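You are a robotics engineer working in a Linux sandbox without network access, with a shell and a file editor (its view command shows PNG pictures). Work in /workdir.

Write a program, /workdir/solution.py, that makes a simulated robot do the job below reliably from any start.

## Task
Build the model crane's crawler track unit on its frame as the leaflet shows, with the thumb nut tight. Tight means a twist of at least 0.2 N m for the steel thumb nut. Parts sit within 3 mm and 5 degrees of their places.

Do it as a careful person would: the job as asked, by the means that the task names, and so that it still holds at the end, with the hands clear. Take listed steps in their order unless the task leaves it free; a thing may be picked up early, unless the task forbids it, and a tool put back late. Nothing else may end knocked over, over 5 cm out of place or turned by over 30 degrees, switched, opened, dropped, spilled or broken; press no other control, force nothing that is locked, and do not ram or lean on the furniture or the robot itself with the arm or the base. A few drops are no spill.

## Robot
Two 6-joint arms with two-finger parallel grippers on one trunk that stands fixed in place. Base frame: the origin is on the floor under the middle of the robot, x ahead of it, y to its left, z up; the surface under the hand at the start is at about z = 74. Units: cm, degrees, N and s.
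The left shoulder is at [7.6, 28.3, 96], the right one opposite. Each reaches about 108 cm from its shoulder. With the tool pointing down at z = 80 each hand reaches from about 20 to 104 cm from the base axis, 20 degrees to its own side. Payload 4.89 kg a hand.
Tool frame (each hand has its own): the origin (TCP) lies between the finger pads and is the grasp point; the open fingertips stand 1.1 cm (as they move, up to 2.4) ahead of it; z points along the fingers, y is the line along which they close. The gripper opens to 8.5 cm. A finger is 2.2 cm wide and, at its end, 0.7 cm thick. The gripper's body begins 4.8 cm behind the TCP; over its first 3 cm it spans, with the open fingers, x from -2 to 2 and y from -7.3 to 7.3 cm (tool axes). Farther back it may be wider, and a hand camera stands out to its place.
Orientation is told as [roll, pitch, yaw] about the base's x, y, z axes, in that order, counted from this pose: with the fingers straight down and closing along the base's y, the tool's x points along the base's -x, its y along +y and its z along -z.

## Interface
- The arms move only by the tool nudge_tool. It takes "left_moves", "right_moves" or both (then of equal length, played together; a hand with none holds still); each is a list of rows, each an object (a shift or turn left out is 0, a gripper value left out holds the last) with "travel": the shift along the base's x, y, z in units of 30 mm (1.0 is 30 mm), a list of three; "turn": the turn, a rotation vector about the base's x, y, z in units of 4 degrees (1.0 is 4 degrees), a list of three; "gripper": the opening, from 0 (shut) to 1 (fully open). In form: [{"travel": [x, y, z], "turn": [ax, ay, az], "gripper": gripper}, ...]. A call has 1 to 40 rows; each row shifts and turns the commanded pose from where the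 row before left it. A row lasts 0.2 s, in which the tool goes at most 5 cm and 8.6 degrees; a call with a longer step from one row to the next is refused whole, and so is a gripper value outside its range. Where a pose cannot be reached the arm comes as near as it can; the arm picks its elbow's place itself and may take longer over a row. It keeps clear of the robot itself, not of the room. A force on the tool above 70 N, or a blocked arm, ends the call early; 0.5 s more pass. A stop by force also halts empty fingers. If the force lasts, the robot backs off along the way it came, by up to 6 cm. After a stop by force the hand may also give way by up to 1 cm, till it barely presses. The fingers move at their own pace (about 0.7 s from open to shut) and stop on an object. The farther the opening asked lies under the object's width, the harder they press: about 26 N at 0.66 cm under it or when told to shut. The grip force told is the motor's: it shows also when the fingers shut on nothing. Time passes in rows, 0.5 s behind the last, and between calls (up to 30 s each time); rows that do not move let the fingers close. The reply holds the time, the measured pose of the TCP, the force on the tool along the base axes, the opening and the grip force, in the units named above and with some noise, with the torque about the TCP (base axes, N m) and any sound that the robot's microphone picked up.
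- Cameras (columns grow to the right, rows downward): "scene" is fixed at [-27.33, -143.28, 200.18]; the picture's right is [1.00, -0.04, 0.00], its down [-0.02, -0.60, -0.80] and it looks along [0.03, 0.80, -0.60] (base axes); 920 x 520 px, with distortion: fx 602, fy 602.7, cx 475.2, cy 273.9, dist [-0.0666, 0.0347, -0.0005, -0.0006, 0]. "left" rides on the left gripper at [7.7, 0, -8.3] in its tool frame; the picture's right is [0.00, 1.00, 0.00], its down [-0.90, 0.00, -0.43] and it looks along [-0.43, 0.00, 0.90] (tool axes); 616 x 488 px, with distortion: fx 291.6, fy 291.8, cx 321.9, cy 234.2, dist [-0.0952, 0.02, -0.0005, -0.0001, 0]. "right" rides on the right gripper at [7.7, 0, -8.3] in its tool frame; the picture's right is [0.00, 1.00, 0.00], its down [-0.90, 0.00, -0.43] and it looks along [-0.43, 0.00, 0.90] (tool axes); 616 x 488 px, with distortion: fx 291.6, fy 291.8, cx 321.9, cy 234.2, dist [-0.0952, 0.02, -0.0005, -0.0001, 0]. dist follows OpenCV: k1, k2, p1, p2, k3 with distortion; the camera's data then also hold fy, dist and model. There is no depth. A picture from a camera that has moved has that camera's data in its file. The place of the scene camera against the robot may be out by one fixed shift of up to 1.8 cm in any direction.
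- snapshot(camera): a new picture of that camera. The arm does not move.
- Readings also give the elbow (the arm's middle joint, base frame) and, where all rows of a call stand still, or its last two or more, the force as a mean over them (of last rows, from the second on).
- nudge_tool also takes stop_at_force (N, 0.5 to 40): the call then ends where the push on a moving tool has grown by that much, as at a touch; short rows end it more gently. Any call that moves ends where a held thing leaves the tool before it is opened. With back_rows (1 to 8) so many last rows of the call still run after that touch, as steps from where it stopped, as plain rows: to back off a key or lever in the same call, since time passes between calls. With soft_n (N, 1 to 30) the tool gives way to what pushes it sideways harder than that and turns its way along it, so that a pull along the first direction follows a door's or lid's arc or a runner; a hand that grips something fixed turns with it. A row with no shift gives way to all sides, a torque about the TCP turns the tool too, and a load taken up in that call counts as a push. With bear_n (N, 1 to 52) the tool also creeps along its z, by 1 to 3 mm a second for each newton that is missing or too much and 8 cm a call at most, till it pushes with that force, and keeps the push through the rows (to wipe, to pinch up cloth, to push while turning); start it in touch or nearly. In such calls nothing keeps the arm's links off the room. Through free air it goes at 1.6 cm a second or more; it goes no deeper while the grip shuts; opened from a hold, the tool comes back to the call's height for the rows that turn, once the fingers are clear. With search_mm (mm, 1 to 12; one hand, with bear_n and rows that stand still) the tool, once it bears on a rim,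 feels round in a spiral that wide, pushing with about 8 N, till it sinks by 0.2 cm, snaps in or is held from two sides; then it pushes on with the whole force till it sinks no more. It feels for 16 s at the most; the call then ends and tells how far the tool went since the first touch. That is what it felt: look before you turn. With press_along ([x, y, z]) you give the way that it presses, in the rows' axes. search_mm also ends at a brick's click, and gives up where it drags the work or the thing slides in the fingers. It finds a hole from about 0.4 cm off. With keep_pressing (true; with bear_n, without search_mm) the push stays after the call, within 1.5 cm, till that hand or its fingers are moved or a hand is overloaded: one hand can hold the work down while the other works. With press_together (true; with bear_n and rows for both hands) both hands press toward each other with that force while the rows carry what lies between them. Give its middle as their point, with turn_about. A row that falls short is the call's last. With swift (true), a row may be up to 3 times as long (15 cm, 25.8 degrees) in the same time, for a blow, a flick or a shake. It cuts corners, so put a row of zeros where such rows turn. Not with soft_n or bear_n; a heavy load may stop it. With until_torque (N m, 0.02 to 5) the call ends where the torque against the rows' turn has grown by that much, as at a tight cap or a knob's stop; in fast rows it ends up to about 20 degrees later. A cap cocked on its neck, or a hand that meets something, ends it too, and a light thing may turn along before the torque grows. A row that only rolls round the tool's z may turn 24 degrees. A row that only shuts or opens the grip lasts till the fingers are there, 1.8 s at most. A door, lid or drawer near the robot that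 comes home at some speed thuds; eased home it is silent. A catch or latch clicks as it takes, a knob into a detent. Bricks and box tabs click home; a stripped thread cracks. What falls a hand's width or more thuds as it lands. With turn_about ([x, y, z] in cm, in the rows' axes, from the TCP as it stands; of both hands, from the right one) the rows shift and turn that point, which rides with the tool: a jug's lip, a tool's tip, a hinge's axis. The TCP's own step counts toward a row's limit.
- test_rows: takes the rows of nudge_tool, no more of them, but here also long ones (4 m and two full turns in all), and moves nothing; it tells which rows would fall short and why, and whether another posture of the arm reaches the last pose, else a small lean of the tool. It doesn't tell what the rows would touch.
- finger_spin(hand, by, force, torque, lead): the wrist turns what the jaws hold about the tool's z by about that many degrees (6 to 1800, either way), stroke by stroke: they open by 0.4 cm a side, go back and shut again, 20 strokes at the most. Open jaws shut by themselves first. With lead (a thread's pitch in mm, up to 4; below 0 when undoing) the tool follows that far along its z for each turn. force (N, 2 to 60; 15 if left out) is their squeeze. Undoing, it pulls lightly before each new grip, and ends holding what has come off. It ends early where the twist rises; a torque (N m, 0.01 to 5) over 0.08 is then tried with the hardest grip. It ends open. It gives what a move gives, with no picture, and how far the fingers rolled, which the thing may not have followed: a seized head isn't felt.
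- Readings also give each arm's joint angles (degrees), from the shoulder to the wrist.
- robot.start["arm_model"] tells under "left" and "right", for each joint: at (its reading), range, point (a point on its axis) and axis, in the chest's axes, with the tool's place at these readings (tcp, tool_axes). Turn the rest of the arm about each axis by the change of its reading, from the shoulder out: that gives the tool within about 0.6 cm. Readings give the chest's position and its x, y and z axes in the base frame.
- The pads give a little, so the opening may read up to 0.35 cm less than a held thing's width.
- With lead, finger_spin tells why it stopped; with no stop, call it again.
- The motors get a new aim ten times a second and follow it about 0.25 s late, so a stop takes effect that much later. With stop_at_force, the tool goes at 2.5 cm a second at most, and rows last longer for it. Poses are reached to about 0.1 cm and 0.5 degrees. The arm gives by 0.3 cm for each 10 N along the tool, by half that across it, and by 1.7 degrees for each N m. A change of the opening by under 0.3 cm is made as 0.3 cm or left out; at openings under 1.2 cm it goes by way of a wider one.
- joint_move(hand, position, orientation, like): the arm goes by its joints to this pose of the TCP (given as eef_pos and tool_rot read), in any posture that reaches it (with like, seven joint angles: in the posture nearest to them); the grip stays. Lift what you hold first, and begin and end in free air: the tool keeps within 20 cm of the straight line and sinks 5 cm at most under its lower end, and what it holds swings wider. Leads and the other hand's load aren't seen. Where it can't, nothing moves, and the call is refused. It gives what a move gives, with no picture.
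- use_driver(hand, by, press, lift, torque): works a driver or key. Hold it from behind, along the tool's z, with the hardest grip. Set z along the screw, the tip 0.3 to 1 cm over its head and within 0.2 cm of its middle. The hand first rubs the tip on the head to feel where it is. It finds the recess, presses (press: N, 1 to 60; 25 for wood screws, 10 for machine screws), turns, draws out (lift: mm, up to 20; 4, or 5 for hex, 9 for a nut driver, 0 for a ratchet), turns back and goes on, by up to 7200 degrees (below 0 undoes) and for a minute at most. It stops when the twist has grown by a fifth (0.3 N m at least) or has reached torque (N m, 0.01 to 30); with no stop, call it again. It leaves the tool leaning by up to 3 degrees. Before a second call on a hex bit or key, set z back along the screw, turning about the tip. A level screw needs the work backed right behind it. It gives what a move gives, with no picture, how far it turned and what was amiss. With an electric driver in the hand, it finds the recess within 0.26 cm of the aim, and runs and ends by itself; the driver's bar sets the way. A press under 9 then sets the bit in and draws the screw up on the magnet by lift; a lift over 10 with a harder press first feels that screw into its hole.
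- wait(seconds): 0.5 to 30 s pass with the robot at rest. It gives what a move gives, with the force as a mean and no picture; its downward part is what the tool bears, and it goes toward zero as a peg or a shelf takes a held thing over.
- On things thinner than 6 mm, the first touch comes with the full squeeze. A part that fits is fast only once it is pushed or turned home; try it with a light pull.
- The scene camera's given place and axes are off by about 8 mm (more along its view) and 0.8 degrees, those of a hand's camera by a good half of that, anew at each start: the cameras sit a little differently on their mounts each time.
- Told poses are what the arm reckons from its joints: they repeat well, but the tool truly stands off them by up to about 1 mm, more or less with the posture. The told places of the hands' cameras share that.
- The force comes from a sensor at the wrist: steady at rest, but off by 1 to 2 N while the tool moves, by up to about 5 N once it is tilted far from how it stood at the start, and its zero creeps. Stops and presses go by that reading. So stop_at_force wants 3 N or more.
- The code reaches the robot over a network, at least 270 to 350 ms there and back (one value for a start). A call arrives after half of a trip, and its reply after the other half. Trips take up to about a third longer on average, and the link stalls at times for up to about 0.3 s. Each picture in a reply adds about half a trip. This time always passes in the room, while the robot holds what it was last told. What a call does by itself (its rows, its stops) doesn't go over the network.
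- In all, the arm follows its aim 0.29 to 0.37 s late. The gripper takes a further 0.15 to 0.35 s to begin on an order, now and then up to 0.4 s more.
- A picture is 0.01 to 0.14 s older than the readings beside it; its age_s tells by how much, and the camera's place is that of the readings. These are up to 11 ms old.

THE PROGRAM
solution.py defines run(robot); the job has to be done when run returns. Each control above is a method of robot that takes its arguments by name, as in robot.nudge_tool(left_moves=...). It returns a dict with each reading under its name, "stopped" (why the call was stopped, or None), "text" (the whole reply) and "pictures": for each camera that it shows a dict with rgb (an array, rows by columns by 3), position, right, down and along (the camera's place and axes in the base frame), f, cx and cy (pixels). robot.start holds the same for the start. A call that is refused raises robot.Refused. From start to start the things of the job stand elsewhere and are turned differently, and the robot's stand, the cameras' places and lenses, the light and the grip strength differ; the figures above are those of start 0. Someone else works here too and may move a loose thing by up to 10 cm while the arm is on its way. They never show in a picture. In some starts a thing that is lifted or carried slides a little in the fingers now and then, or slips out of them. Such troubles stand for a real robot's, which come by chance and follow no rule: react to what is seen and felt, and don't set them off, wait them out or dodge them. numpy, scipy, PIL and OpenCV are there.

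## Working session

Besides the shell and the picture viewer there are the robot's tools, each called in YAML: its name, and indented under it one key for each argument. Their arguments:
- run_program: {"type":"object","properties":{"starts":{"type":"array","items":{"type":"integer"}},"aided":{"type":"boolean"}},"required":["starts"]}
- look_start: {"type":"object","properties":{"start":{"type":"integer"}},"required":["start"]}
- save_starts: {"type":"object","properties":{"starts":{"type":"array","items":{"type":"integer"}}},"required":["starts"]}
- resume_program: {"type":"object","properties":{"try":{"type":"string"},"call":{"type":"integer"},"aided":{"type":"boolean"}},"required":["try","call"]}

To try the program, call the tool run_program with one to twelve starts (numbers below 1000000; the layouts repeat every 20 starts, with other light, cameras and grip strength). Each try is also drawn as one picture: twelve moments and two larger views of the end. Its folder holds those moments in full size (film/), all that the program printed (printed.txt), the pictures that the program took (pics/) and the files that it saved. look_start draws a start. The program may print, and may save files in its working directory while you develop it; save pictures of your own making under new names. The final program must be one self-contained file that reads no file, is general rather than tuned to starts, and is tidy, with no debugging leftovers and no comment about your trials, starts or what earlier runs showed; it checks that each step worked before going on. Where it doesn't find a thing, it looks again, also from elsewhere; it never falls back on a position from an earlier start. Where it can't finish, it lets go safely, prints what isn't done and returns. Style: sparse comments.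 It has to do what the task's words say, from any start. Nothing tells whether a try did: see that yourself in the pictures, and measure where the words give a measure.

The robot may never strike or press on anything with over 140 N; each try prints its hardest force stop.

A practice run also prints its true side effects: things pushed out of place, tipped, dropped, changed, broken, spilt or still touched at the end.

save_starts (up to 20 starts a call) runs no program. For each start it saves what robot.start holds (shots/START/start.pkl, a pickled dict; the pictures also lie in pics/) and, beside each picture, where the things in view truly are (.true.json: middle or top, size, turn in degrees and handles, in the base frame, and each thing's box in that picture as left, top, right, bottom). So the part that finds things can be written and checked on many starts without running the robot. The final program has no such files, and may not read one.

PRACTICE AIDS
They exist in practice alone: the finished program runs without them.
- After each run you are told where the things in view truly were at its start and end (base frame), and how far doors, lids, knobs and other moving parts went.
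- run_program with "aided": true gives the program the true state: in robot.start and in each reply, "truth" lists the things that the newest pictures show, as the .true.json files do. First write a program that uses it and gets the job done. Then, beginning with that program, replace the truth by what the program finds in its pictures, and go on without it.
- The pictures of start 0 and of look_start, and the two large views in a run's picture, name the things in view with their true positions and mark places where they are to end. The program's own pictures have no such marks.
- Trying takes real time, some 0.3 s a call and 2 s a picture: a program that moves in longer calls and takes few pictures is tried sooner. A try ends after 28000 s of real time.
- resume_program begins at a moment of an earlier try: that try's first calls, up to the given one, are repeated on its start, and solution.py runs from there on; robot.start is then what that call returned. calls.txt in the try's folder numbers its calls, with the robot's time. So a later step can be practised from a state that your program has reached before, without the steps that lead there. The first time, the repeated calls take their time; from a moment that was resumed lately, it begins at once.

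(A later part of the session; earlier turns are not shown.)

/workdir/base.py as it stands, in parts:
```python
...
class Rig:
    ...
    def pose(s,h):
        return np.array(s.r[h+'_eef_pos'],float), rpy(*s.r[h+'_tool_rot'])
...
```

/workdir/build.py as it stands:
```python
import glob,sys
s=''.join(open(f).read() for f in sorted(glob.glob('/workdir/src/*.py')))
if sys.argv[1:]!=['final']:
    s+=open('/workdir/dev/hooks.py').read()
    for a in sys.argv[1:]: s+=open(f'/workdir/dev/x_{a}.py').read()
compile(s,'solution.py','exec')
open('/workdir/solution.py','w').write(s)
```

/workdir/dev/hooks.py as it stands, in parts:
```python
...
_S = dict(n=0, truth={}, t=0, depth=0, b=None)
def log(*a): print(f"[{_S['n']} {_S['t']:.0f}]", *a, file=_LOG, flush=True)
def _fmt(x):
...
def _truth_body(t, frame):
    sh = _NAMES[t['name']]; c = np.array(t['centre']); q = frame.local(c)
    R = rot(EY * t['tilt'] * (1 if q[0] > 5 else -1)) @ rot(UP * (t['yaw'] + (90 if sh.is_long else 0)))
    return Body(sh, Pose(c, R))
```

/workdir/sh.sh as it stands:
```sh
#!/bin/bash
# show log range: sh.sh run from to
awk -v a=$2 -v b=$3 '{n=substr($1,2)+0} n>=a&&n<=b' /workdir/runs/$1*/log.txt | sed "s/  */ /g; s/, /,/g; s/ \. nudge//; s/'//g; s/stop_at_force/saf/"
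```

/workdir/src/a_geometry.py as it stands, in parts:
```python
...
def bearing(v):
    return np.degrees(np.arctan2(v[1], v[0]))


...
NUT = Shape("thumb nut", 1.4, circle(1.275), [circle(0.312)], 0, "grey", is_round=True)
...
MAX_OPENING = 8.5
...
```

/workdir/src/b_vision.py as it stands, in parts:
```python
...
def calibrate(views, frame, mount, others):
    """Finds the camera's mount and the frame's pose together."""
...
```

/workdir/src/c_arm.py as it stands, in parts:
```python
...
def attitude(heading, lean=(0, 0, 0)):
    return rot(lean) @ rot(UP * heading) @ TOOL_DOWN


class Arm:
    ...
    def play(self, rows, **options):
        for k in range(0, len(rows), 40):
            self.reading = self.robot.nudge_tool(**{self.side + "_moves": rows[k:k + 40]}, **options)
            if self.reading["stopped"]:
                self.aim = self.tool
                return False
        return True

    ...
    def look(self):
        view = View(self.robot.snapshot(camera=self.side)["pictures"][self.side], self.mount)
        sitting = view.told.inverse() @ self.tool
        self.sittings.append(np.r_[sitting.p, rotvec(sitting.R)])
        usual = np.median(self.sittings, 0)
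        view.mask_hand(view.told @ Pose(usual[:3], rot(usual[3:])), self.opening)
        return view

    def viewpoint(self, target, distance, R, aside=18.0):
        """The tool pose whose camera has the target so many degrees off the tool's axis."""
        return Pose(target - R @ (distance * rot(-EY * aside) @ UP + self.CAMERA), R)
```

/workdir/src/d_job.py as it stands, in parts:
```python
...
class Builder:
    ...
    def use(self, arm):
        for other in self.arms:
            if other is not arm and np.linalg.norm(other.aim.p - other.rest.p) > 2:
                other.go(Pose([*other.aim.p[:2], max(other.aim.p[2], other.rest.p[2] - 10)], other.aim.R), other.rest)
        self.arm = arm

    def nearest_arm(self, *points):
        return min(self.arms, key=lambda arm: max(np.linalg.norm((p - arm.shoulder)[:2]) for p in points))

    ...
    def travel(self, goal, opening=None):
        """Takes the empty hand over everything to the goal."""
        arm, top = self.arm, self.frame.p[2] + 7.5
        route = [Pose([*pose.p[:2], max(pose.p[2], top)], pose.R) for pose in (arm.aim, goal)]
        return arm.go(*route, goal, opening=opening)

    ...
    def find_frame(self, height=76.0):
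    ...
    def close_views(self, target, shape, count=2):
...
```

```bash
cd /workdir; ./sh.sh 006 0 900 | grep -E " X |Error" | sed 's/; the comm.*//; s/hand .*s=/s=/; s/name: steel thumb nut,//; s/,size.*yaw/ yaw/; s/,foot.*//' | cut -c1-200
```

```text
[49 113] X drive sprocket (0.1,0,0) down False [0.04 0.08 1.85] [-0.5 0.8 0.8]
[50 118] X search [-0.12 0.16 0.04] [0.8 0.4 1.3] ): it sank and bears again,or is held from two sides
[51 118] X part [ 0.021 -0.068 0.023] n=[-0.2 -0.5] yaw=-0.4 s=0.89
[55 129] X drive sprocket (0,-0.1,0) down False [0.01 0.05 1.92] [0.5 1. 0.8]
[56 134] X search [0.07 0.2 0.06] [0.2 0.6 0.7] ): it sank and bears again,or is held from two sides
[57 134] X part [-0.063 -0.001 0.022] n=[-0.4 -0.5] yaw=-0.4 s=0.93
[61 149] X drive sprocket (-0.08,0.08,1.5) down True [ 0. -0. 0.07] [-0.3 0.3 3.4]
[62 149] X part [ 0.045 -0.022 0.005] n=[ 0.1 -0.5] yaw=1.4 s=0.88
[66 163] X drive sprocket (0,0,0) down True [0. 0.07 0.06] [-0.2 0.5 3.3]
[67 163] X part [-0.004 -0.011 -0.01 ] n=[ 0. -0.5] yaw=0.1 s=0.92
[84 202] X idler wheel (0,0,0) down True [0.02 0.07 0.04] [0.3 0.3 1.2]
[85 202] X part [ 0.028 0.011 -0.003] n=[0.4 0.2] yaw=0.0 s=0.95
[103 237] X road wheel (0.15,0.1,0) down False [0.1 0.06 1.73] [0.4 0.5 1.1]
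[104 242] X search [-0.09 0.05 -0.01] [0.3 0.6 0.8] ): it sank and bears again,or is held from two sides
[105 242] X part [0.147 0.021 0.042] n=[ 0.2 -0.2] yaw=-0.3 s=0.86
[109 251] X road wheel (0,0,0) down False [-0.01 0.01 1.61] [-0.2 0.6 0.4]
[110 270] X search [-0.16 -0.07 -0. ] [3.3 5.6 8.5] None
[111 270] X part [-0.129 0.083 0.055] n=[-0.2 0. ] yaw=-1.0 s=0.85
[130 309] X road wheel (0,0,0) down False [0.07 0.01 1.58] [0.5 0.6 1. ]
[131 313] X search [ 0.09 0.03 -0.02] [0.1 0.4 1.2] ): it sank and bears again,or is held from two sides
[132 313] X part [-0.066 0.057 0.021] n=[-0.5 -0.1] yaw=-0.1 s=0.85
[151 358] X crawler track (0.1,0,0) down False [-0.04 -0.04 0.11] [0.3 0.1 0.8]
[152 358] X part [ 0.073 -0.019 0.103] n=[-0.8 -0.1] yaw=-0.3 s=0.55
[156 370] X crawler track (0,0.1,0) down True [ 0.02 -0.02 0.11] [-1.3 -1. 5.4]
[157 370] X part [0.01 0.156 0.095] n=[-0.3 -0.1] yaw=-0.1 s=0.53
[161 383] X crawler track (0,-0.1,0) down True [-0.02 -0.03 0.07] [-0.3 -0.1 2.3]
[162 383] X part [-0.049 -0.104 0.081] n=[-0.2 0.1] yaw=-0.1 s=0.56
[166 395] X crawler track (0,0,0.6) down True [ 0.04 -0.01 0.11] [-0.5 -0.6 3. ]
[167 395] X part [0.047 0.026 0.11 ] n=[-0.5 -0.4] yaw=0.6 s=0.53
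[171 408] X crawler track (-0.1,0.1,0) down True [0.06 0.05 0.11] [-0.6 -2.2 3.9]
[172 408] X part [-0.065 0.164 0.105] n=[-0.4 -0.2] yaw=-0.2 s=0.54
[176 420] X crawler track (0,0,0) down True [0.07 0. 0.09] [-0.7 0.3 4.8]
[177 420] X part [0.059 0.037 0.088] n=[-0.4 -0.2] yaw=-0.0 s=0.54
[196 458] X guard plate (0.15,0,0) down False [0.11 0.09 1.9 ] [0. 0.1 0.9]
[197 464] X search [-0.05 -0.05 -0.05] [-0.5 0.1 0.6] d): it sank and bears again,or is held from two sides
[198 464] X part [0.01 0.016 0.04 ] n=[-0.1 -0. ] yaw=-0.2 s=0.82
[202 473] X guard plate (0,0.1,1.0) down False [0.02 0.04 1.9 ] [0.1 0. 0.4]
[203 478] X search [ 0.04 -0.1 -0.02] [-0.4 -0.6 1. ] d): it sank and bears again,or is held from two sides
[204 478] X part [-0.033 0.091 0.105] n=[-0.2 -0.3] yaw=0.3 s=0.78
[208 491] X guard plate (0,0,0) down True [ 0.01 0.07 -0. ] [-0.4 -0.2 1.9]
[209 491] X part [-0.044 0.112 0.056] n=[-0.1 0.1] yaw=0.0 s=0.82
[228 529] X thumb nut (0.15,0.1,0) down False [0.16 0.11 1.19] [-0.3 0.3 0.7]
[229 536] X search [-0.12 -0.11 0.62] [-0.1 0.3 1.2] d): it sank and bears again,or is held from two sides
[230 536] X part [-0.001 -0.011 0.613] n=[-0.1 0.1] yaw=0.3 s=0.84
[234 546] X thumb nut (0,0,0) down True [-0.01 -0.01 0.68] [-1.4 -1. 5.2]
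[235 546] X part [-0.011 -0.012 0.685] n=[ 0.5 -0. ] yaw=-0.1 s=0.89
[237 576] X spin 400.0 None [0.08 0.04 0.59] [-1. -0.4 -5.3] [{centre: [58.6,-3.4,79.8] yaw: -20.0,tilt: 0
[239 610] X spin 400.0 None [0.09 0.05 0.49] [ -0.7 -1.2 -45.5] [{centre: [58.6,-3.4,79.7] yaw: -60.0,tilt: 0
[241 641] X spin 400.0 None [0.06 0.05 0.45] [ -0.6 -1.5 -85.2] [{centre: [58.6,-3.5,79.6] yaw: -100.0,tilt: 0
[243 671] X spin 400.0 None [ 0.07 -0.04 0.36] [ 0.2 -1.1 -125.4] [{centre: [58.6,-3.5,79.5] yaw: -140.0,tilt: 0
[245 711] X spin 400.0 None [0.08 0. 0.26] [-1.6 1.2 14.8] [{centre: [58.6,-3.5,79.3] yaw: -180.0,tilt: 0
[247 738] X spin 187.0 the twist at the wrist rose to the torque asked for [ 0.08 -0.03 0.28] [-0.2 2. 62.2] [{centre: [58.6,-3.5,79.3] yaw: -9.0,tilt: 0
[49 122] X drive sprocket (0.1,0,0) down False [-0.01 0.06 1.75] [-0.6 0. 0.9]
[50 126] X search [-0.08 0.03 -0.01] [0. 0.2 0.9] d): it sank and bears again,or is held from two sides
[51 126] X part [0.024 0.106 0.01 ] n=[0.1 0.1] yaw=-0.4 s=0.86
[55 138] X drive sprocket (0,-0.1,0) down False [-0.03 0.06 1.73] [-1.2 0.4 0.7]
[56 158] X search [-0.2 0.05 0.01] [2.5 3.9 7.4] None
[57 158] X part [ 0.051 -0.125 0.028] n=[ 0.4 -0.4] yaw=0.8 s=0.88
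[61 173] X drive sprocket (-0.08,0.08,1.5) down True [ 0.01 -0.09 0. ] [-1.2 -0.4 4.6]
[62 173] X part [ 0.017 0.001 -0.036] n=[0.3 0.1] yaw=1.1 s=0.88
[66 184] X drive sprocket (0,0,0) down False [-0.02 0. 1.69] [ 0.1 -0.2 -0.9]
[67 197] X search [-0.09 -0.03 -0.01] [0.8 1.1 1. ] d): it sank and bears again,or is held from two sides
[68 197] X part [-0.002 -0.028 0.007] n=[ 0.3 -0.2] yaw=-0.5 s=0.89
[88 246] X idler wheel (0,0,0) down True [ 0.02 -0.02 0.03] [ 0.1 -0.1 1. ]
[89 246] X part [ 0.001 -0.003 0.015] n=[ 0.4 -0.2] yaw=0.1 s=0.93
[106 281] X road wheel (0.15,0.1,0) down False [0.06 0.02 1.72] [0.2 0.3 1. ]
[107 286] X search [ 0.01 -0.03 0.01] [-0.2 -0.4 1.4] ): it sank and bears again,or is held from two sides
[108 286] X part [-0.124 0.066 0.013] n=[-0.3 0.1] yaw=0.1 s=0.87
[112 298] X road wheel (0,0,0) down True [ 0.04 -0.01 0.02] [-0.1 -0.4 2.6]
[113 298] X part [-0.051 -0.004 0.012] n=[ 0.2 -0.1] yaw=-0.0 s=0.88
[130 338] X road wheel (0,0,0) down False [ 0.09 -0.02 0. ] [ 0.3 -0.9 1.3]
[131 338] X part [-0.01 0.079 0.074] n=[-0.1 -0.2] yaw=0.0 s=0.87
[149 381] X crawler track (0.1,0,0) down False [ 0.08 -0.04 1.9 ] [0.2 0. 1.1]
[150 387] X search [-0.05 -0.05 0.1 ] [-0.5 -0.6 1.6] d): it sank and bears again,or is held from two sides
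[151 387] X part [ 0.089 -0.058 0.074] n=[-0.7 0.2] yaw=-0.0 s=0.54
[155 399] X crawler track (0,0.1,0) down True [ 0.03 -0.04 0.12] [-0.2 -0.3 4.2]
[156 399] X part [0.072 0.029 0.087] n=[-0.8 0.3] yaw=0.3 s=0.54
[160 412] X crawler track (0,-0.1,0) down True [0.05 0. 0.1 ] [0.5 0.1 3. ]
[161 412] X part [ 0.065 -0.07 0.096] n=[-0.8 0.1] yaw=-0.4 s=0.54
[165 425] X crawler track (0,0,0.6) down True [-0.03 -0.01 0.11] [-0.3 -0.3 4.1]
[166 425] X part [-0.015 0.002 0.053] n=[-0.9 0.2] yaw=0.8 s=0.55
[170 438] X crawler track (-0.1,0.1,0) down True [ 0.05 -0.06 0.08] [ 0. -0.1 3.9]
[171 438] X part [-0.026 0.062 0.068] n=[-1.1 0.3] yaw=-0.1 s=0.56
[175 451] X crawler track (0,0,0) down True [0.04 0. 0.11] [ 0.2 -0.5 4.1]
[176 451] X part [0.049 0.031 0.067] n=[-0.9 0.3] yaw=-0.1 s=0.54
[194 488] X guard plate (0.15,0,0) down False [-0.08 0.1 1.94] [0.1 0. 1. ]
[195 495] X search [-0.3 -0.03 0.01] [-0.7 -0.6 0.8] d): it sank and bears again,or is held from two sides
[196 495] X part [0.013 0.05 0.034] n=[ 0.1 -0.1] yaw=0.1 s=0.86
[200 504] X guard plate (0,0.1,1.0) down False [0.06 0.06 1.95] [ 0. -0.4 0.8]
[201 511] X search [-0.16 -0.11 0. ] [-0.2 0.2 0.3] d): it sank and bears again,or is held from two sides
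[202 511] X part [-0.011 0.036 0.032] n=[0.4 0. ] yaw=0.3 s=0.87
[206 521] X guard plate (0,0,0) down False [0.03 0.02 1.92] [0. 0. 0.5]
[207 527] X search [-0.18 -0.05 -0. ] [1.1 0.1 0.8] d): it sank and bears again,or is held from two sides
[208 527] X part [-0.03 0.006 0.027] n=[-0.4 0.1] yaw=0.2 s=0.83
[225 562] X thumb nut (0.15,0.1,0) down False [-0.01 -0.01 1.13] [-0.3 0.1 0.8]
[226 568] X search [-0.19 -0.16 0.58] [0.6 0.3 0.5] d): it sank and bears again,or is held from two sides
[227 568] X part [ 0.041 -0.041 0.623] n=[0.1 0.1] yaw=-0.3 s=0.83
[231 576] X thumb nut (0,0,0) down False [-0.03 -0.03 0.6 ] [-0.2 -0.1 0.2]
[232 576] X part [-0.005 -0.009 0.617] n=[0.4 0.3] yaw=0.0 s=0.83
[234 608] X spin 400.0 None [ 0. -0.08 0.49] [ -1. -0.2 -11. ] [{centre: [68.6,-3.5,79.8] yaw: -88.0,tilt: 0
[236 639] X spin 400.0 None [-0.01 -0.04 0.42] [ -1.5 -1.2 -50.9] [{centre: [68.6,-3.4,79.7] yaw: -127.0,tilt: 0
[238 670] X spin 400.0 None [-0.04 0.01 0.4 ] [ -1. -2.5 -91.4] [{centre: [68.6,-3.5,79.6] yaw: -167.0,tilt: 0
[240 702] X spin 400.0 None [-0.08 -0.03 0.37] [ 0.7 -2.3 -131.6] [{centre: [68.5,-3.5,79.5] yaw: 153.0,tilt: 0
[242 743] X spin 400.0 None [-0.03 -0.02 0.32] [-3. 1.7 8.6] [{centre: [68.6,-3.5,79.3] yaw: 113.0,tilt: 0
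[244 771] X spin 186.0 the twist at the wrist rose to the torque asked for [-0.02 0. 0.34] [-0.9 3.5 51.5] [{centre: [68.6,-3.5,79.3] yaw: -82.0,tilt: 0
```

```bash
cd /workdir
cat > dev/x_collect.py <<'E'
def _run(robot):
    self=Builder(robot)
    frame = self.find_frame()
    for arm in sorted(self.arms, key=lambda arm: arm is not self.arm):
        self.calibrate(arm, frame)
        frame = arm.frame
    def overview():
        spots=[frame([x,y,26.5]) for y,xs in ((-18,(-10,4)),(0,(4,-10)),(18,(-10,4))) for x in xs]
        if self.nearest_arm(spots[0]) is not self.arm: spots.reverse()
        for s in spots:
            self.use(self.nearest_arm(s))
            self.travel(self.arm.viewpoint(s,0,attitude(bearing(frame.R[:,0]))),MAX_OPENING)
            self.arm.look()
            for n,ts in _S['last'].items():
                for t in ts: allt[(n,tuple(t['centre']))]=t
    allt={}
    overview()
    pickle.dump(list(allt.values()),open('truth.pkl','wb'))
    self.loose=[_truth_body(t,frame) for t in allt.values() if t['name'] in _NAMES]
    for b in sorted(self.loose,key=lambda b:b.pose.p[1]):
        if b.pose.tilt>5 or b.shape is NUT:
            self.use(self.nearest_arm(b.pose.p))
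            log('CLOSE',_fmt(b),_fmt(self.close_views(b.pose.p,b.shape,4 if b.pose.tilt>80 else 2)))
    self.use(None)
E
python3 build.py aided collect
```

```text
(no output)
```

run_program:
  starts: [1,2,3,4,8,9,10,15,17,18,19,29]
  aided: true

```text
start 1: the program ran to its end; ended at 140 s after 61 calls; force stops 0; side effects: none; picture: runs/007_start1/film.png
truly, at the start (base frame, cm): drive sprocket middle [52.6, 9.7, 75.8], turned 111.0 degrees; idler wheel middle [71.0, 25.3, 76.2], turned 16.0 degrees; road wheel middle [61.4, 32.3, 76.2], turned 78.0 degrees; road wheel middle [52.4, 31.7, 75.6], turned -19.0 degrees; crawler track middle [73.0, 6.5, 76.2], turned -90.0 degrees; guard plate middle [67.0, -10.3, 76.4], turned 0.0 degrees; steel thumb nut middle [55.0, -0.8, 76.0], turned 29.0 degrees; teal club t-shirt middle [75.1, 48.1, 77.8], its own corners (two of the hem, then the upper outer ends) [[66.9, 49.4, 74.2], [76.1, 50.8, 74.1], [77.0, 38.1, 74.1], [69.5, 55.7, 74.1]], the middle of its top edge [84.1, 42.2, 74.1], 16% lying open; track frame middle [62.5, 6.5, 77.5], turned -90.0 degrees; track kit board middle [66.0, 6.5, 75.0], turned -90.0 degrees; teal club t-shirt middle [75.4, -40.7, 77.5], its own corners (two of the hem, then the upper outer ends) [[78.0, -45.0, 74.1], [74.3, -41.0, 74.1], [77.9, -29.7, 74.1], [78.8, -37.7, 74.1]], the middle of its top edge [77.3, -38.3, 80.6], 16% lying open
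truly, at the end (base frame, cm): drive sprocket middle [52.6, 9.7, 75.8], turned 111.0 degrees; idler wheel middle [71.0, 25.3, 76.2], turned 16.0 degrees; road wheel middle [61.4, 32.3, 76.2], turned 78.0 degrees; road wheel middle [52.4, 31.7, 75.6], turned -19.0 degrees; crawler track middle [73.0, 6.5, 76.2], turned -90.0 degrees; guard plate middle [67.0, -10.3, 76.4], turned 0.0 degrees; steel thumb nut middle [55.0, -0.8, 76.0], turned 29.0 degrees; folded club t-shirt middle [44.0, -61.3, 77.1], turned -89.0 degrees; folded club t-shirt middle [44.8, -60.8, 75.0], turned -91.0 degrees; teal club t-shirt middle [75.4, -40.7, 77.5], its own corners (two of the hem, then the upper outer ends) [[78.0, -45.0, 74.1], [74.3, -41.0, 74.1], [77.9, -29.7, 74.1], [78.8, -37.7, 74.1]], the middle of its top edge [77.3, -38.3, 80.6], 16% lying open; teal club t-shirt middle [75.1, 48.1, 77.8], its own corners (two of the hem, then the upper outer ends) [[66.9, 49.4, 74.2], [76.1, 50.8, 74.1], [77.0, 38.1, 74.1], [69.5, 55.7, 74.1]], the middle of its top edge [84.1, 42.2, 74.1], 16% lying open

start 2: the program ran to its end; ended at 157 s after 69 calls; force stops 0; side effects: none; picture: runs/007_start2/film.png
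truly, at the start (base frame, cm): drive sprocket middle [52.2, 36.0, 76.2], turned 68.0 degrees; idler wheel middle [74.5, -1.4, 75.8], turned 103.0 degrees; road wheel middle [46.6, 18.3, 75.6], turned 91.0 degrees; road wheel middle [47.3, 7.5, 75.6], turned -15.0 degrees; crawler track middle [68.0, 11.5, 76.2], turned -90.0 degrees; guard plate middle [62.0, -5.3, 76.4], turned 0.0 degrees; steel thumb nut middle [55.0, -11.7, 76.0], turned -90.0 degrees; teal club t-shirt middle [70.1, 53.1, 77.8], its own corners (two of the hem, then the upper outer ends) [[61.9, 54.4, 74.2], [71.1, 55.8, 74.1], [72.0, 43.1, 74.1], [64.5, 60.7, 74.1]], the middle of its top edge [79.1, 47.2, 74.1], 16% lying open; teal club t-shirt middle [70.4, -35.7, 77.5], its own corners (two of the hem, then the upper outer ends) [[73.0, -40.0, 74.1], [69.3, -36.0, 74.1], [72.9, -24.7, 74.1], [73.8, -32.7, 74.1]], the middle of its top edge [72.3, -33.3, 80.6], 16% lying open; track frame middle [57.5, 11.5, 77.5], turned -90.0 degrees; track kit board middle [61.0, 11.5, 75.0], turned -90.0 degrees
truly, at the end (base frame, cm): drive sprocket middle [52.2, 36.0, 76.2], turned 68.0 degrees; idler wheel middle [74.5, -1.4, 75.8], turned 103.0 degrees; road wheel middle [46.6, 18.3, 75.6], turned 91.0 degrees; road wheel middle [47.3, 7.5, 75.6], turned -15.0 degrees; crawler track middle [68.0, 11.5, 76.2], turned -90.0 degrees; guard plate middle [62.0, -5.3, 76.4], turned 0.0 degrees; steel thumb nut middle [55.0, -11.7, 76.0], turned -90.0 degrees; folded club t-shirt middle [39.0, -56.3, 77.1], turned -89.0 degrees; folded club t-shirt middle [39.8, -55.8, 75.0], turned -91.0 degrees; teal club t-shirt middle [70.4, -35.7, 77.5], its own corners (two of the hem, then the upper outer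 ends) [[73.0, -40.0, 74.1], [69.3, -36.0, 74.1], [72.9, -24.7, 74.1], [73.8, -32.7, 74.1]], the middle of its top edge [72.3, -33.3, 80.6], 16% lying open; track frame middle [57.5, 11.5, 77.5], turned -90.0 degrees; teal club t-shirt middle [70.1, 53.1, 77.8], its own corners (two of the hem, then the upper outer ends) [[61.9, 54.4, 74.2], [71.1, 55.8, 74.1], [72.0, 43.1, 74.1], [64.5, 60.7, 74.1]], the middle of its top edge [79.1, 47.2, 74.1], 16% lying open; track kit board middle [61.0, 11.5, 75.0], turned -90.0 degrees

start 3: the program ran to its end; ended at 140 s after 60 calls; force stops 0; side effects: none; picture: runs/007_start3/film.png
truly, at the start (base frame, cm): drive sprocket middle [62.2, -13.2, 75.7], turned 84.0 degrees; idler wheel middle [86.0, 12.5, 76.2], turned -5.0 degrees; road wheel middle [62.6, 21.1, 75.7], turned 69.0 degrees; road wheel middle [66.4, -4.8, 76.2], turned -179.0 degrees; crawler track middle [83.0, -3.5, 76.2], turned -90.0 degrees; guard plate middle [77.0, -20.3, 76.4], turned 0.0 degrees; steel thumb nut middle [64.4, -24.2, 76.0], turned -89.0 degrees; track frame middle [72.5, -3.5, 77.5], turned -90.0 degrees; track kit board middle [76.0, -3.5, 75.0], turned -90.0 degrees; teal club t-shirt middle [85.4, -50.7, 77.5], its own corners (two of the hem, then the upper outer ends) [[88.0, -55.0, 74.1], [84.3, -51.0, 74.1], [87.9, -39.7, 74.1], [88.8, -47.7, 74.1]], the middle of its top edge [87.3, -48.3, 80.6], 16% lying open
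truly, at the end (base frame, cm): drive sprocket middle [62.2, -13.2, 75.7], turned 84.0 degrees; idler wheel middle [86.0, 12.5, 76.2], turned -5.0 degrees; road wheel middle [62.6, 21.1, 75.7], turned 69.0 degrees; road wheel middle [66.4, -4.8, 76.2], turned -179.0 degrees; crawler track middle [83.0, -3.5, 76.2], turned -90.0 degrees; guard plate middle [77.0, -20.3, 76.4], turned 0.0 degrees; steel thumb nut middle [64.4, -24.2, 76.0], turned -89.0 degrees

start 4: the program ran to its end; ended at 148 s after 64 calls; force stops 0; side effects: none; picture: runs/007_start4/film.png
truly, at the start (base frame, cm): drive sprocket middle [47.1, 10.4, 75.7], turned 87.0 degrees; idler wheel middle [66.5, 10.3, 76.2], turned -50.0 degrees; road wheel middle [46.4, -9.7, 75.6], turned -89.0 degrees; road wheel middle [54.6, 21.9, 76.2], turned 59.0 degrees; crawler track middle [68.0, -3.5, 76.2], turned -90.0 degrees; guard plate middle [62.0, -20.3, 76.4], turned 0.0 degrees; steel thumb nut middle [52.6, -24.6, 76.0], turned 69.0 degrees; track frame middle [57.5, -3.5, 77.5], turned -90.0 degrees; teal club t-shirt middle [70.4, -50.6, 77.5], its own corners (two of the hem, then the upper outer ends) [[73.1, -54.9, 74.1], [69.3, -51.0, 74.1], [72.9, -39.6, 74.1], [73.8, -47.7, 74.1]], the middle of its top edge [72.3, -48.3, 80.6], 16% lying open; track kit board middle [61.0, -3.5, 75.0], turned -90.0 degrees; teal club t-shirt middle [70.1, 38.2, 77.8], its own corners (two of the hem, then the upper outer ends) [[61.9, 39.4, 74.2], [71.1, 40.8, 74.1], [72.0, 28.2, 74.1], [64.5, 45.7, 74.1]], the middle of its top edge [79.1, 32.2, 74.1], 16% lying open; track leaflet middle [86.0, -5.9, 87.3], turned -88.0 degrees
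truly, at the end (base frame, cm): drive sprocket middle [47.1, 10.4, 75.7], turned 87.0 degrees; idler wheel middle [66.5, 10.3, 76.2], turned -50.0 degrees; road wheel middle [46.4, -9.7, 75.6], turned -89.0 degrees; road wheel middle [54.6, 21.9, 76.2], turned 59.0 degrees; crawler track middle [68.0, -3.5, 76.2], turned -90.0 degrees; guard plate middle [62.0, -20.3, 76.4], turned 0.0 degrees; steel thumb nut middle [52.6, -24.6, 76.0], turned 69.0 degrees; teal club t-shirt middle [70.1, 38.2, 77.8], its own corners (two of the hem, then the upper outer ends) [[61.9, 39.4, 74.2], [71.1, 40.8, 74.1], [72.0, 28.2, 74.1], [64.5, 45.7, 74.1]], the middle of its top edge [79.1, 32.2, 74.1], 16% lying open; teal club t-shirt middle [70.4, -50.6, 77.5], its own corners (two of the hem, then the upper outer ends) [[73.1, -54.9, 74.1], [69.3, -51.0, 74.1], [72.9, -39.6, 74.1], [73.8, -47.7, 74.1]], the middle of its top edge [72.3, -48.3, 80.6], 16% lying open; folded club t-shirt middle [39.0, -71.3, 77.1], turned -89.0 degrees

start 8: the program ran to its end; ended at 132 s after 55 calls; force stops 0; side effects: none; picture: runs/007_start8/film.png
truly, at the start (base frame, cm): drive sprocket middle [52.5, -9.9, 75.8], turned -64.0 degrees; idler wheel middle [62.7, 4.9, 76.2], turned 138.0 degrees; road wheel middle [74.2, 15.0, 76.2], turned 109.0 degrees; road wheel middle [61.8, 14.0, 76.2], turned 81.0 degrees; crawler track middle [75.9, -5.5, 76.2], turned -80.0 degrees; guard plate middle [67.0, -25.3, 76.4], turned 0.0 degrees; steel thumb nut middle [56.2, 0.6, 76.0], turned -58.0 degrees; track frame middle [62.5, -8.5, 77.5], turned -90.0 degrees; track kit board middle [66.0, -8.5, 75.0], turned -90.0 degrees; teal club t-shirt middle [75.4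, -55.6, 77.5], its own corners (two of the hem, then the upper outer ends) [[78.1, -59.9, 74.1], [74.3, -56.0, 74.1], [77.9, -44.6, 74.1], [78.8, -52.7, 74.1]], the middle of its top edge [77.3, -53.3, 80.6], 16% lying open; teal club t-shirt middle [75.1, 33.2, 77.8], its own corners (two of the hem, then the upper outer ends) [[66.9, 34.5, 74.2], [76.1, 35.9, 74.1], [77.0, 23.2, 74.1], [69.5, 40.7, 74.1]], the middle of its top edge [84.1, 27.2, 74.1], 16% lying open; track leaflet middle [92.1, -10.5, 87.3], turned -91.0 degrees
truly, at the end (base frame, cm): drive sprocket middle [52.5, -9.9, 75.8], turned -64.0 degrees; idler wheel middle [62.7, 4.9, 76.2], turned 138.0 degrees; road wheel middle [74.2, 15.0, 76.2], turned 109.0 degrees; road wheel middle [61.8, 14.0, 76.2], turned 81.0 degrees; crawler track middle [75.9, -5.5, 76.2], turned -80.0 degrees; guard plate middle [67.0, -25.3, 76.4], turned 0.0 degrees; steel thumb nut middle [56.2, 0.6, 76.0], turned -58.0 degrees; teal club t-shirt middle [75.1, 33.2, 77.8], its own corners (two of the hem, then the upper outer ends) [[66.9, 34.5, 74.2], [76.1, 35.9, 74.1], [77.0, 23.2, 74.1], [69.5, 40.7, 74.1]], the middle of its top edge [84.1, 27.2, 74.1], 16% lying open

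start 9: the program ran to its end; ended at 137 s after 55 calls; force stops 0; side effects: none; picture: runs/007_start9/film.png
truly, at the start (base frame, cm): drive sprocket middle [61.0, 20.2, 76.2], turned -95.0 degrees; idler wheel middle [69.8, -1.0, 76.2], turned 32.0 degrees; road wheel middle [55.8, 3.9, 76.2], turned -147.0 degrees; road wheel middle [61.6, 31.5, 76.2], turned 13.0 degrees; crawler track middle [74.0, 21.0, 76.2], turned -89.0 degrees; guard plate middle [67.0, -10.3, 76.4], turned 0.0 degrees; steel thumb nut middle [52.1, -3.4, 75.3], turned 90.0 degrees; track frame middle [62.5, 6.5, 77.5], turned -90.0 degrees; track kit board middle [66.0, 6.5, 75.0], turned -90.0 degrees; teal club t-shirt middle [75.1, 48.1, 77.8], its own corners (two of the hem, then the upper outer ends) [[66.9, 49.4, 74.2], [76.1, 50.8, 74.1], [77.0, 38.1, 74.1], [69.5, 55.7, 74.1]], the middle of its top edge [84.1, 42.2, 74.1], 16% lying open; teal club t-shirt middle [75.4, -40.7, 77.5], its own corners (two of the hem, then the upper outer ends) [[78.0, -45.0, 74.1], [74.3, -41.0, 74.1], [77.9, -29.7, 74.1], [78.8, -37.7, 74.1]], the middle of its top edge [77.3, -38.3, 80.6], 16% lying open; track leaflet middle [92.1, -1.7, 87.3], turned -90.0 degrees
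truly, at the end (base frame, cm): drive sprocket middle [61.0, 20.2, 76.2], turned -95.0 degrees; idler wheel middle [69.8, -1.0, 76.2], turned 32.0 degrees; road wheel middle [55.8, 3.9, 76.2], turned -147.0 degrees; road wheel middle [61.6, 31.5, 76.2], turned 13.0 degrees; crawler track middle [74.0, 21.0, 76.2], turned -89.0 degrees; guard plate middle [67.0, -10.3, 76.4], turned 0.0 degrees; steel thumb nut middle [52.1, -3.4, 75.3], turned 90.0 degrees; folded club t-shirt middle [44.0, -61.3, 77.1], turned -89.0 degrees; folded club t-shirt middle [44.8, -60.8, 75.0], turned -91.0 degrees; teal club t-shirt middle [75.4, -40.7, 77.5], its own corners (two of the hem, then the upper outer ends) [[78.0, -45.0, 74.1], [74.3, -41.0, 74.1], [77.9, -29.7, 74.1], [78.8, -37.7, 74.1]], the middle of its top edge [77.3, -38.3, 80.6], 16% lying open; teal club t-shirt middle [75.1, 48.1, 77.8], its own corners (two of the hem, then the upper outer ends) [[66.9, 49.4, 74.2], [76.1, 50.8, 74.1], [77.0, 38.1, 74.1], [69.5, 55.7, 74.1]], the middle of its top edge [84.1, 42.2, 74.1], 16% lying open

start 10: the program ran to its end; ended at 137 s after 58 calls; force stops 0; side effects: none; picture: runs/007_start10/film.png
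truly, at the start (base frame, cm): drive sprocket middle [47.6, 7.6, 75.9], turned -172.0 degrees; idler wheel middle [68.4, 18.8, 76.2], turned 12.0 degrees; road wheel middle [49.0, 26.3, 76.2], turned 10.0 degrees; road wheel middle [48.8, 20.9, 76.2], turned -91.0 degrees; crawler track middle [66.3, 3.0, 76.2], turned 89.0 degrees; guard plate middle [62.0, -15.3, 76.4], turned 0.0 degrees; steel thumb nut middle [47.5, -21.9, 75.1], turned -157.0 degrees; track frame middle [57.5, 1.5, 77.5], turned -90.0 degrees; track kit board middle [61.0, 1.5, 75.0], turned -90.0 degrees; teal club t-shirt middle [70.1, 43.1, 77.8], its own corners (two of the hem, then the upper outer ends) [[61.9, 44.4, 74.2], [71.1, 45.8, 74.1], [72.0, 33.1, 74.1], [64.5, 50.7, 74.1]], the middle of its top edge [79.1, 37.2, 74.1], 16% lying open; track leaflet middle [87.1, 4.2, 87.3], turned -92.0 degrees; teal club t-shirt middle [70.4, -45.7, 77.5], its own corners (two of the hem, then the upper outer ends) [[73.0, -50.0, 74.1], [69.3, -46.0, 74.1], [72.9, -34.7, 74.1], [73.8, -42.7, 74.1]], the middle of its top edge [72.3, -43.3, 80.6], 16% lying open
truly, at the end (base frame, cm): drive sprocket middle [44.3, 12.6, 74.9], turned 147.0 degrees; idler wheel middle [68.4, 18.8, 76.2], turned 12.0 degrees; road wheel middle [49.0, 26.3, 76.2], turned 10.0 degrees; road wheel middle [48.8, 20.9, 76.2], turned -91.0 degrees; crawler track middle [66.3, 3.0, 76.2], turned 89.0 degrees; guard plate middle [62.0, -15.3, 76.4], turned 0.0 degrees; steel thumb nut middle [47.5, -21.9, 75.1], turned -157.0 degrees; teal club t-shirt middle [70.1, 43.1, 77.8], its own corners (two of the hem, then the upper outer ends) [[61.9, 44.4, 74.2], [71.1, 45.8, 74.1], [72.0, 33.1, 74.1], [64.5, 50.7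, 74.1]], the middle of its top edge [79.1, 37.2, 74.1], 16% lying open; teal club t-shirt middle [70.4, -45.7, 77.5], its own corners (two of the hem, then the upper outer ends) [[73.0, -50.0, 74.1], [69.3, -46.0, 74.1], [72.9, -34.7, 74.1], [73.8, -42.7, 74.1]], the middle of its top edge [72.3, -43.3, 80.6], 16% lying open; folded club t-shirt middle [39.0, -66.3, 77.1], turned -89.0 degrees; folded club t-shirt middle [39.8, -65.8, 75.0], turned -91.0 degrees

start 15: the program ran to its end; ended at 145 s after 62 calls; force stops 0; side effects: none; picture: runs/007_start15/film.png
truly, at the start (base frame, cm): drive sprocket middle [64.2, 34.1, 76.2], turned -173.0 degrees; idler wheel middle [78.5, 31.8, 76.2], turned -165.0 degrees; road wheel middle [57.5, 4.9, 75.7], turned -161.0 degrees; road wheel middle [57.4, 25.0, 75.7], turned -172.0 degrees; crawler track middle [78.0, 11.5, 76.2], turned -90.0 degrees; guard plate middle [72.0, -5.3, 76.4], turned 0.0 degrees; steel thumb nut middle [59.4, -3.6, 76.0], turned 26.0 degrees; track frame middle [67.5, 11.5, 77.5], turned -90.0 degrees; track kit board middle [71.0, 11.5, 75.0], turned -90.0 degrees; teal club t-shirt middle [80.1, 53.1, 77.8], its own corners (two of the hem, then the upper outer ends) [[71.9, 54.4, 74.2], [81.1, 55.8, 74.1], [82.0, 43.1, 74.1], [74.5, 60.7, 74.1]], the middle of its top edge [89.1, 47.2, 74.1], 16% lying open; teal club t-shirt middle [80.4, -35.7, 77.5], its own corners (two of the hem, then the upper outer ends) [[83.0, -40.0, 74.1], [79.3, -36.0, 74.1], [82.9, -24.7, 74.1], [83.8, -32.7, 74.1]], the middle of its top edge [82.3, -33.3, 80.6], 16% lying open
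truly, at the end (base frame, cm): drive sprocket middle [64.2, 34.1, 76.2], turned -173.0 degrees; idler wheel middle [78.5, 31.8, 76.2], turned -165.0 degrees; road wheel middle [57.5, 4.9, 75.7], turned -161.0 degrees; road wheel middle [57.4, 25.0, 75.7], turned -172.0 degrees; crawler track middle [78.0, 11.5, 76.2], turned -90.0 degrees; guard plate middle [72.0, -5.3, 76.4], turned 0.0 degrees; steel thumb nut middle [59.4, -3.6, 76.0], turned 26.0 degrees; folded club t-shirt middle [49.0, -56.3, 77.1], turned -89.0 degrees; folded club t-shirt middle [49.8, -55.8, 75.0], turned -91.0 degrees

start 17: the program ran to its end; ended at 128 s after 56 calls; force stops 0; side effects: none; picture: runs/007_start17/film.png
truly, at the start (base frame, cm): drive sprocket middle [62.4, 0.2, 75.8], turned 81.0 degrees; idler wheel middle [76.3, 10.0, 76.2], turned -54.0 degrees; road wheel middle [63.6, 14.1, 76.2], turned -112.0 degrees; road wheel middle [83.9, 13.8, 76.2], turned -151.0 degrees; crawler track middle [83.0, -8.5, 76.2], turned -90.0 degrees; guard plate middle [77.0, -25.3, 76.4], turned 0.0 degrees; steel thumb nut middle [61.9, -22.0, 74.7], turned -60.0 degrees; teal club t-shirt middle [85.1, 33.2, 77.8], its own corners (two of the hem, then the upper outer ends) [[76.9, 34.5, 74.2], [86.1, 35.9, 74.1], [87.0, 23.2, 74.1], [79.5, 40.7, 74.1]], the middle of its top edge [94.1, 27.2, 74.1], 16% lying open; track frame middle [72.5, -8.5, 77.5], turned -90.0 degrees; track kit board middle [76.0, -8.5, 75.0], turned -90.0 degrees; teal club t-shirt middle [85.4, -55.6, 77.5], its own corners (two of the hem, then the upper outer ends) [[88.1, -59.9, 74.1], [84.3, -56.0, 74.1], [87.9, -44.6, 74.1], [88.8, -52.7, 74.1]], the middle of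 its top edge [87.3, -53.3, 80.6], 16% lying open
truly, at the end (base frame, cm): drive sprocket middle [62.4, 0.2, 75.8], turned 81.0 degrees; idler wheel middle [76.3, 10.0, 76.2], turned -54.0 degrees; road wheel middle [63.6, 14.1, 76.2], turned -112.0 degrees; road wheel middle [83.9, 13.8, 76.2], turned -151.0 degrees; crawler track middle [83.0, -8.5, 76.2], turned -90.0 degrees; guard plate middle [77.0, -25.3, 76.4], turned 0.0 degrees; steel thumb nut middle [61.9, -22.0, 74.7], turned -60.0 degrees

start 18: the program ran to its end; ended at 133 s after 57 calls; force stops 0; side effects: none; picture: runs/007_start18/film.png
truly, at the start (base frame, cm): drive sprocket middle [56.6, 18.6, 76.2], turned 158.0 degrees; idler wheel middle [67.9, 18.2, 76.2], turned -153.0 degrees; road wheel middle [47.4, 14.7, 75.7], turned -79.0 degrees; road wheel middle [49.1, 24.8, 76.2], turned 160.0 degrees; crawler track middle [69.9, -1.6, 76.2], turned -91.0 degrees; guard plate middle [62.0, -15.3, 76.4], turned 0.0 degrees; steel thumb nut middle [47.5, -3.3, 75.2], turned 100.0 degrees; teal club t-shirt middle [70.1, 43.1, 77.8], its own corners (two of the hem, then the upper outer ends) [[61.9, 44.4, 74.2], [71.1, 45.8, 74.1], [72.0, 33.1, 74.1], [64.5, 50.7, 74.1]], the middle of its top edge [79.1, 37.2, 74.1], 16% lying open; track frame middle [57.5, 1.5, 77.5], turned -90.0 degrees; track kit board middle [61.0, 1.5, 75.0], turned -90.0 degrees; track leaflet middle [85.6, -4.4, 87.3], turned -93.0 degrees; teal club t-shirt middle [70.4, -45.7, 77.5], its own corners (two of the hem, then the upper outer ends) [[73.0, -50.0, 74.1], [69.3, -46.0, 74.1], [72.9, -34.7, 74.1], [73.8, -42.7, 74.1]], the middle of its top edge [72.3, -43.3,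 80.6], 16% lying open
truly, at the end (base frame, cm): drive sprocket middle [56.6, 18.6, 76.2], turned 158.0 degrees; idler wheel middle [67.9, 18.2, 76.2], turned -153.0 degrees; road wheel middle [47.4, 14.7, 75.7], turned -79.0 degrees; road wheel middle [49.1, 24.8, 76.2], turned 160.0 degrees; crawler track middle [69.9, -1.6, 76.2], turned -91.0 degrees; guard plate middle [62.0, -15.3, 76.4], turned 0.0 degrees; steel thumb nut middle [47.5, -3.3, 75.2], turned 100.0 degrees; teal club t-shirt middle [70.1, 43.1, 77.8], its own corners (two of the hem, then the upper outer ends) [[61.9, 44.4, 74.2], [71.1, 45.8, 74.1], [72.0, 33.1, 74.1], [64.5, 50.7, 74.1]], the middle of its top edge [79.1, 37.2, 74.1], 16% lying open; teal club t-shirt middle [70.4, -45.7, 77.5], its own corners (two of the hem, then the upper outer ends) [[73.0, -50.0, 74.1], [69.3, -46.0, 74.1], [72.9, -34.7, 74.1], [73.8, -42.7, 74.1]], the middle of its top edge [72.3, -43.3, 80.6], 16% lying open; folded club t-shirt middle [39.0, -66.3, 77.1], turned -89.0 degrees; folded club t-shirt middle [39.8, -65.8, 75.0], turned -91.0 degrees

start 19: the program ran to its end; ended at 124 s after 52 calls; force stops 0; side effects: none; picture: runs/007_start19/film.png
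truly, at the start (base frame, cm): drive sprocket middle [50.3, 21.3, 76.2], turned -15.0 degrees; idler wheel middle [63.0, 25.5, 76.2], turned 135.0 degrees; road wheel middle [56.4, 25.2, 76.2], turned 82.0 degrees; road wheel middle [52.7, 31.8, 76.2], turned -156.0 degrees; crawler track middle [68.0, 6.5, 76.2], turned -90.0 degrees; guard plate middle [62.0, -10.3, 76.4], turned 0.0 degrees; steel thumb nut middle [47.4, -18.5, 75.0], turned -4.0 degrees; teal club t-shirt middle [70.1, 48.1, 77.8], its own corners (two of the hem, then the upper outer ends) [[61.9, 49.4, 74.2], [71.1, 50.8, 74.1], [72.0, 38.1, 74.1], [64.5, 55.7, 74.1]], the middle of its top edge [79.1, 42.2, 74.1], 16% lying open; track frame middle [57.5, 6.5, 77.5], turned -90.0 degrees; track kit board middle [61.0, 6.5, 75.0], turned -90.0 degrees; track leaflet middle [84.9, 13.0, 87.3], turned -90.0 degrees; teal club t-shirt middle [70.4, -40.7, 77.5], its own corners (two of the hem, then the upper outer ends) [[73.0, -45.0, 74.1], [69.3, -41.0, 74.1], [72.9, -29.7, 74.1], [73.8, -37.7, 74.1]], the middle of its top edge [72.3, -38.3, 80.6], 16% lying open
truly, at the end (base frame, cm): drive sprocket middle [50.3, 21.3, 76.2], turned -15.0 degrees; idler wheel middle [63.0, 25.5, 76.2], turned 135.0 degrees; road wheel middle [56.4, 25.2, 76.2], turned 82.0 degrees; road wheel middle [52.7, 31.8, 76.2], turned -156.0 degrees; crawler track middle [68.0, 6.5, 76.2], turned -90.0 degrees; guard plate middle [62.0, -10.3, 76.4], turned 0.0 degrees; steel thumb nut middle [47.4, -18.5, 75.0], turned -4.0 degrees; folded club t-shirt middle [39.0, -61.3, 77.1], turned -89.0 degrees; folded club t-shirt middle [39.8, -60.8, 75.0], turned -91.0 degrees; teal club t-shirt middle [70.4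, -40.7, 77.5], its own corners (two of the hem, then the upper outer ends) [[73.0, -45.0, 74.1], [69.3, -41.0, 74.1], [72.9, -29.7, 74.1], [73.8, -37.7, 74.1]], the middle of its top edge [72.3, -38.3, 80.6], 16% lying open; teal club t-shirt middle [70.1, 48.1, 77.8], its own corners (two of the hem, then the upper outer ends) [[61.9, 49.4, 74.2], [71.1, 50.8, 74.1], [72.0, 38.1, 74.1], [64.5, 55.7, 74.1]], the middle of its top edge [79.1, 42.2, 74.1], 16% lying open; track frame middle [57.5, 6.5, 77.5], turned -90.0 degrees

start 29: the program ran to its end; ended at 134 s after 56 calls; force stops 0; side effects: none; picture: runs/007_start29/film.png
truly, at the start (base frame, cm): drive sprocket middle [61.0, 20.2, 76.2], turned -95.0 degrees; idler wheel middle [69.8, -1.0, 76.2], turned 32.0 degrees; road wheel middle [55.8, 3.9, 76.2], turned -147.0 degrees; road wheel middle [61.6, 31.5, 76.2], turned 13.0 degrees; crawler track middle [74.0, 21.0, 76.2], turned -89.0 degrees; guard plate middle [67.0, -10.3, 76.4], turned 0.0 degrees; steel thumb nut middle [52.1, -3.4, 75.3], turned 90.0 degrees; teal club t-shirt middle [75.1, 48.1, 77.8], its own corners (two of the hem, then the upper outer ends) [[66.9, 49.4, 74.2], [76.1, 50.8, 74.1], [77.0, 38.1, 74.1], [69.5, 55.7, 74.1]], the middle of its top edge [84.1, 42.2, 74.1], 16% lying open; track frame middle [62.5, 6.5, 77.5], turned -90.0 degrees; track kit board middle [66.0, 6.5, 75.0], turned -90.0 degrees; track leaflet middle [92.1, -1.7, 87.3], turned -90.0 degrees; teal club t-shirt middle [75.4, -40.7, 77.5], its own corners (two of the hem, then the upper outer ends) [[78.0, -45.0, 74.1], [74.3, -41.0, 74.1], [77.9, -29.7, 74.1], [78.8, -37.7, 74.1]], the middle of its top edge [77.3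, -38.3, 80.6], 16% lying open
truly, at the end (base frame, cm): drive sprocket middle [61.0, 20.2, 76.2], turned -95.0 degrees; idler wheel middle [69.8, -1.0, 76.2], turned 32.0 degrees; road wheel middle [55.8, 3.9, 76.2], turned -147.0 degrees; road wheel middle [61.6, 31.5, 76.2], turned 13.0 degrees; crawler track middle [74.0, 21.0, 76.2], turned -89.0 degrees; guard plate middle [67.0, -10.3, 76.4], turned 0.0 degrees; steel thumb nut middle [52.1, -3.4, 75.3], turned 90.0 degrees; folded club t-shirt middle [44.0, -61.3, 77.1], turned -89.0 degrees; folded club t-shirt middle [44.8, -60.8, 75.0], turned -91.0 degrees; teal club t-shirt middle [75.4, -40.7, 77.5], its own corners (two of the hem, then the upper outer ends) [[78.0, -45.0, 74.1], [74.3, -41.0, 74.1], [77.9, -29.7, 74.1], [78.8, -37.7, 74.1]], the middle of its top edge [77.3, -38.3, 80.6], 16% lying open; teal club t-shirt middle [75.1, 48.1, 77.8], its own corners (two of the hem, then the upper outer ends) [[66.9, 49.4, 74.2], [76.1, 50.8, 74.1], [77.0, 38.1, 74.1], [69.5, 55.7, 74.1]], the middle of its top edge [84.1, 42.2, 74.1], 16% lying open
```

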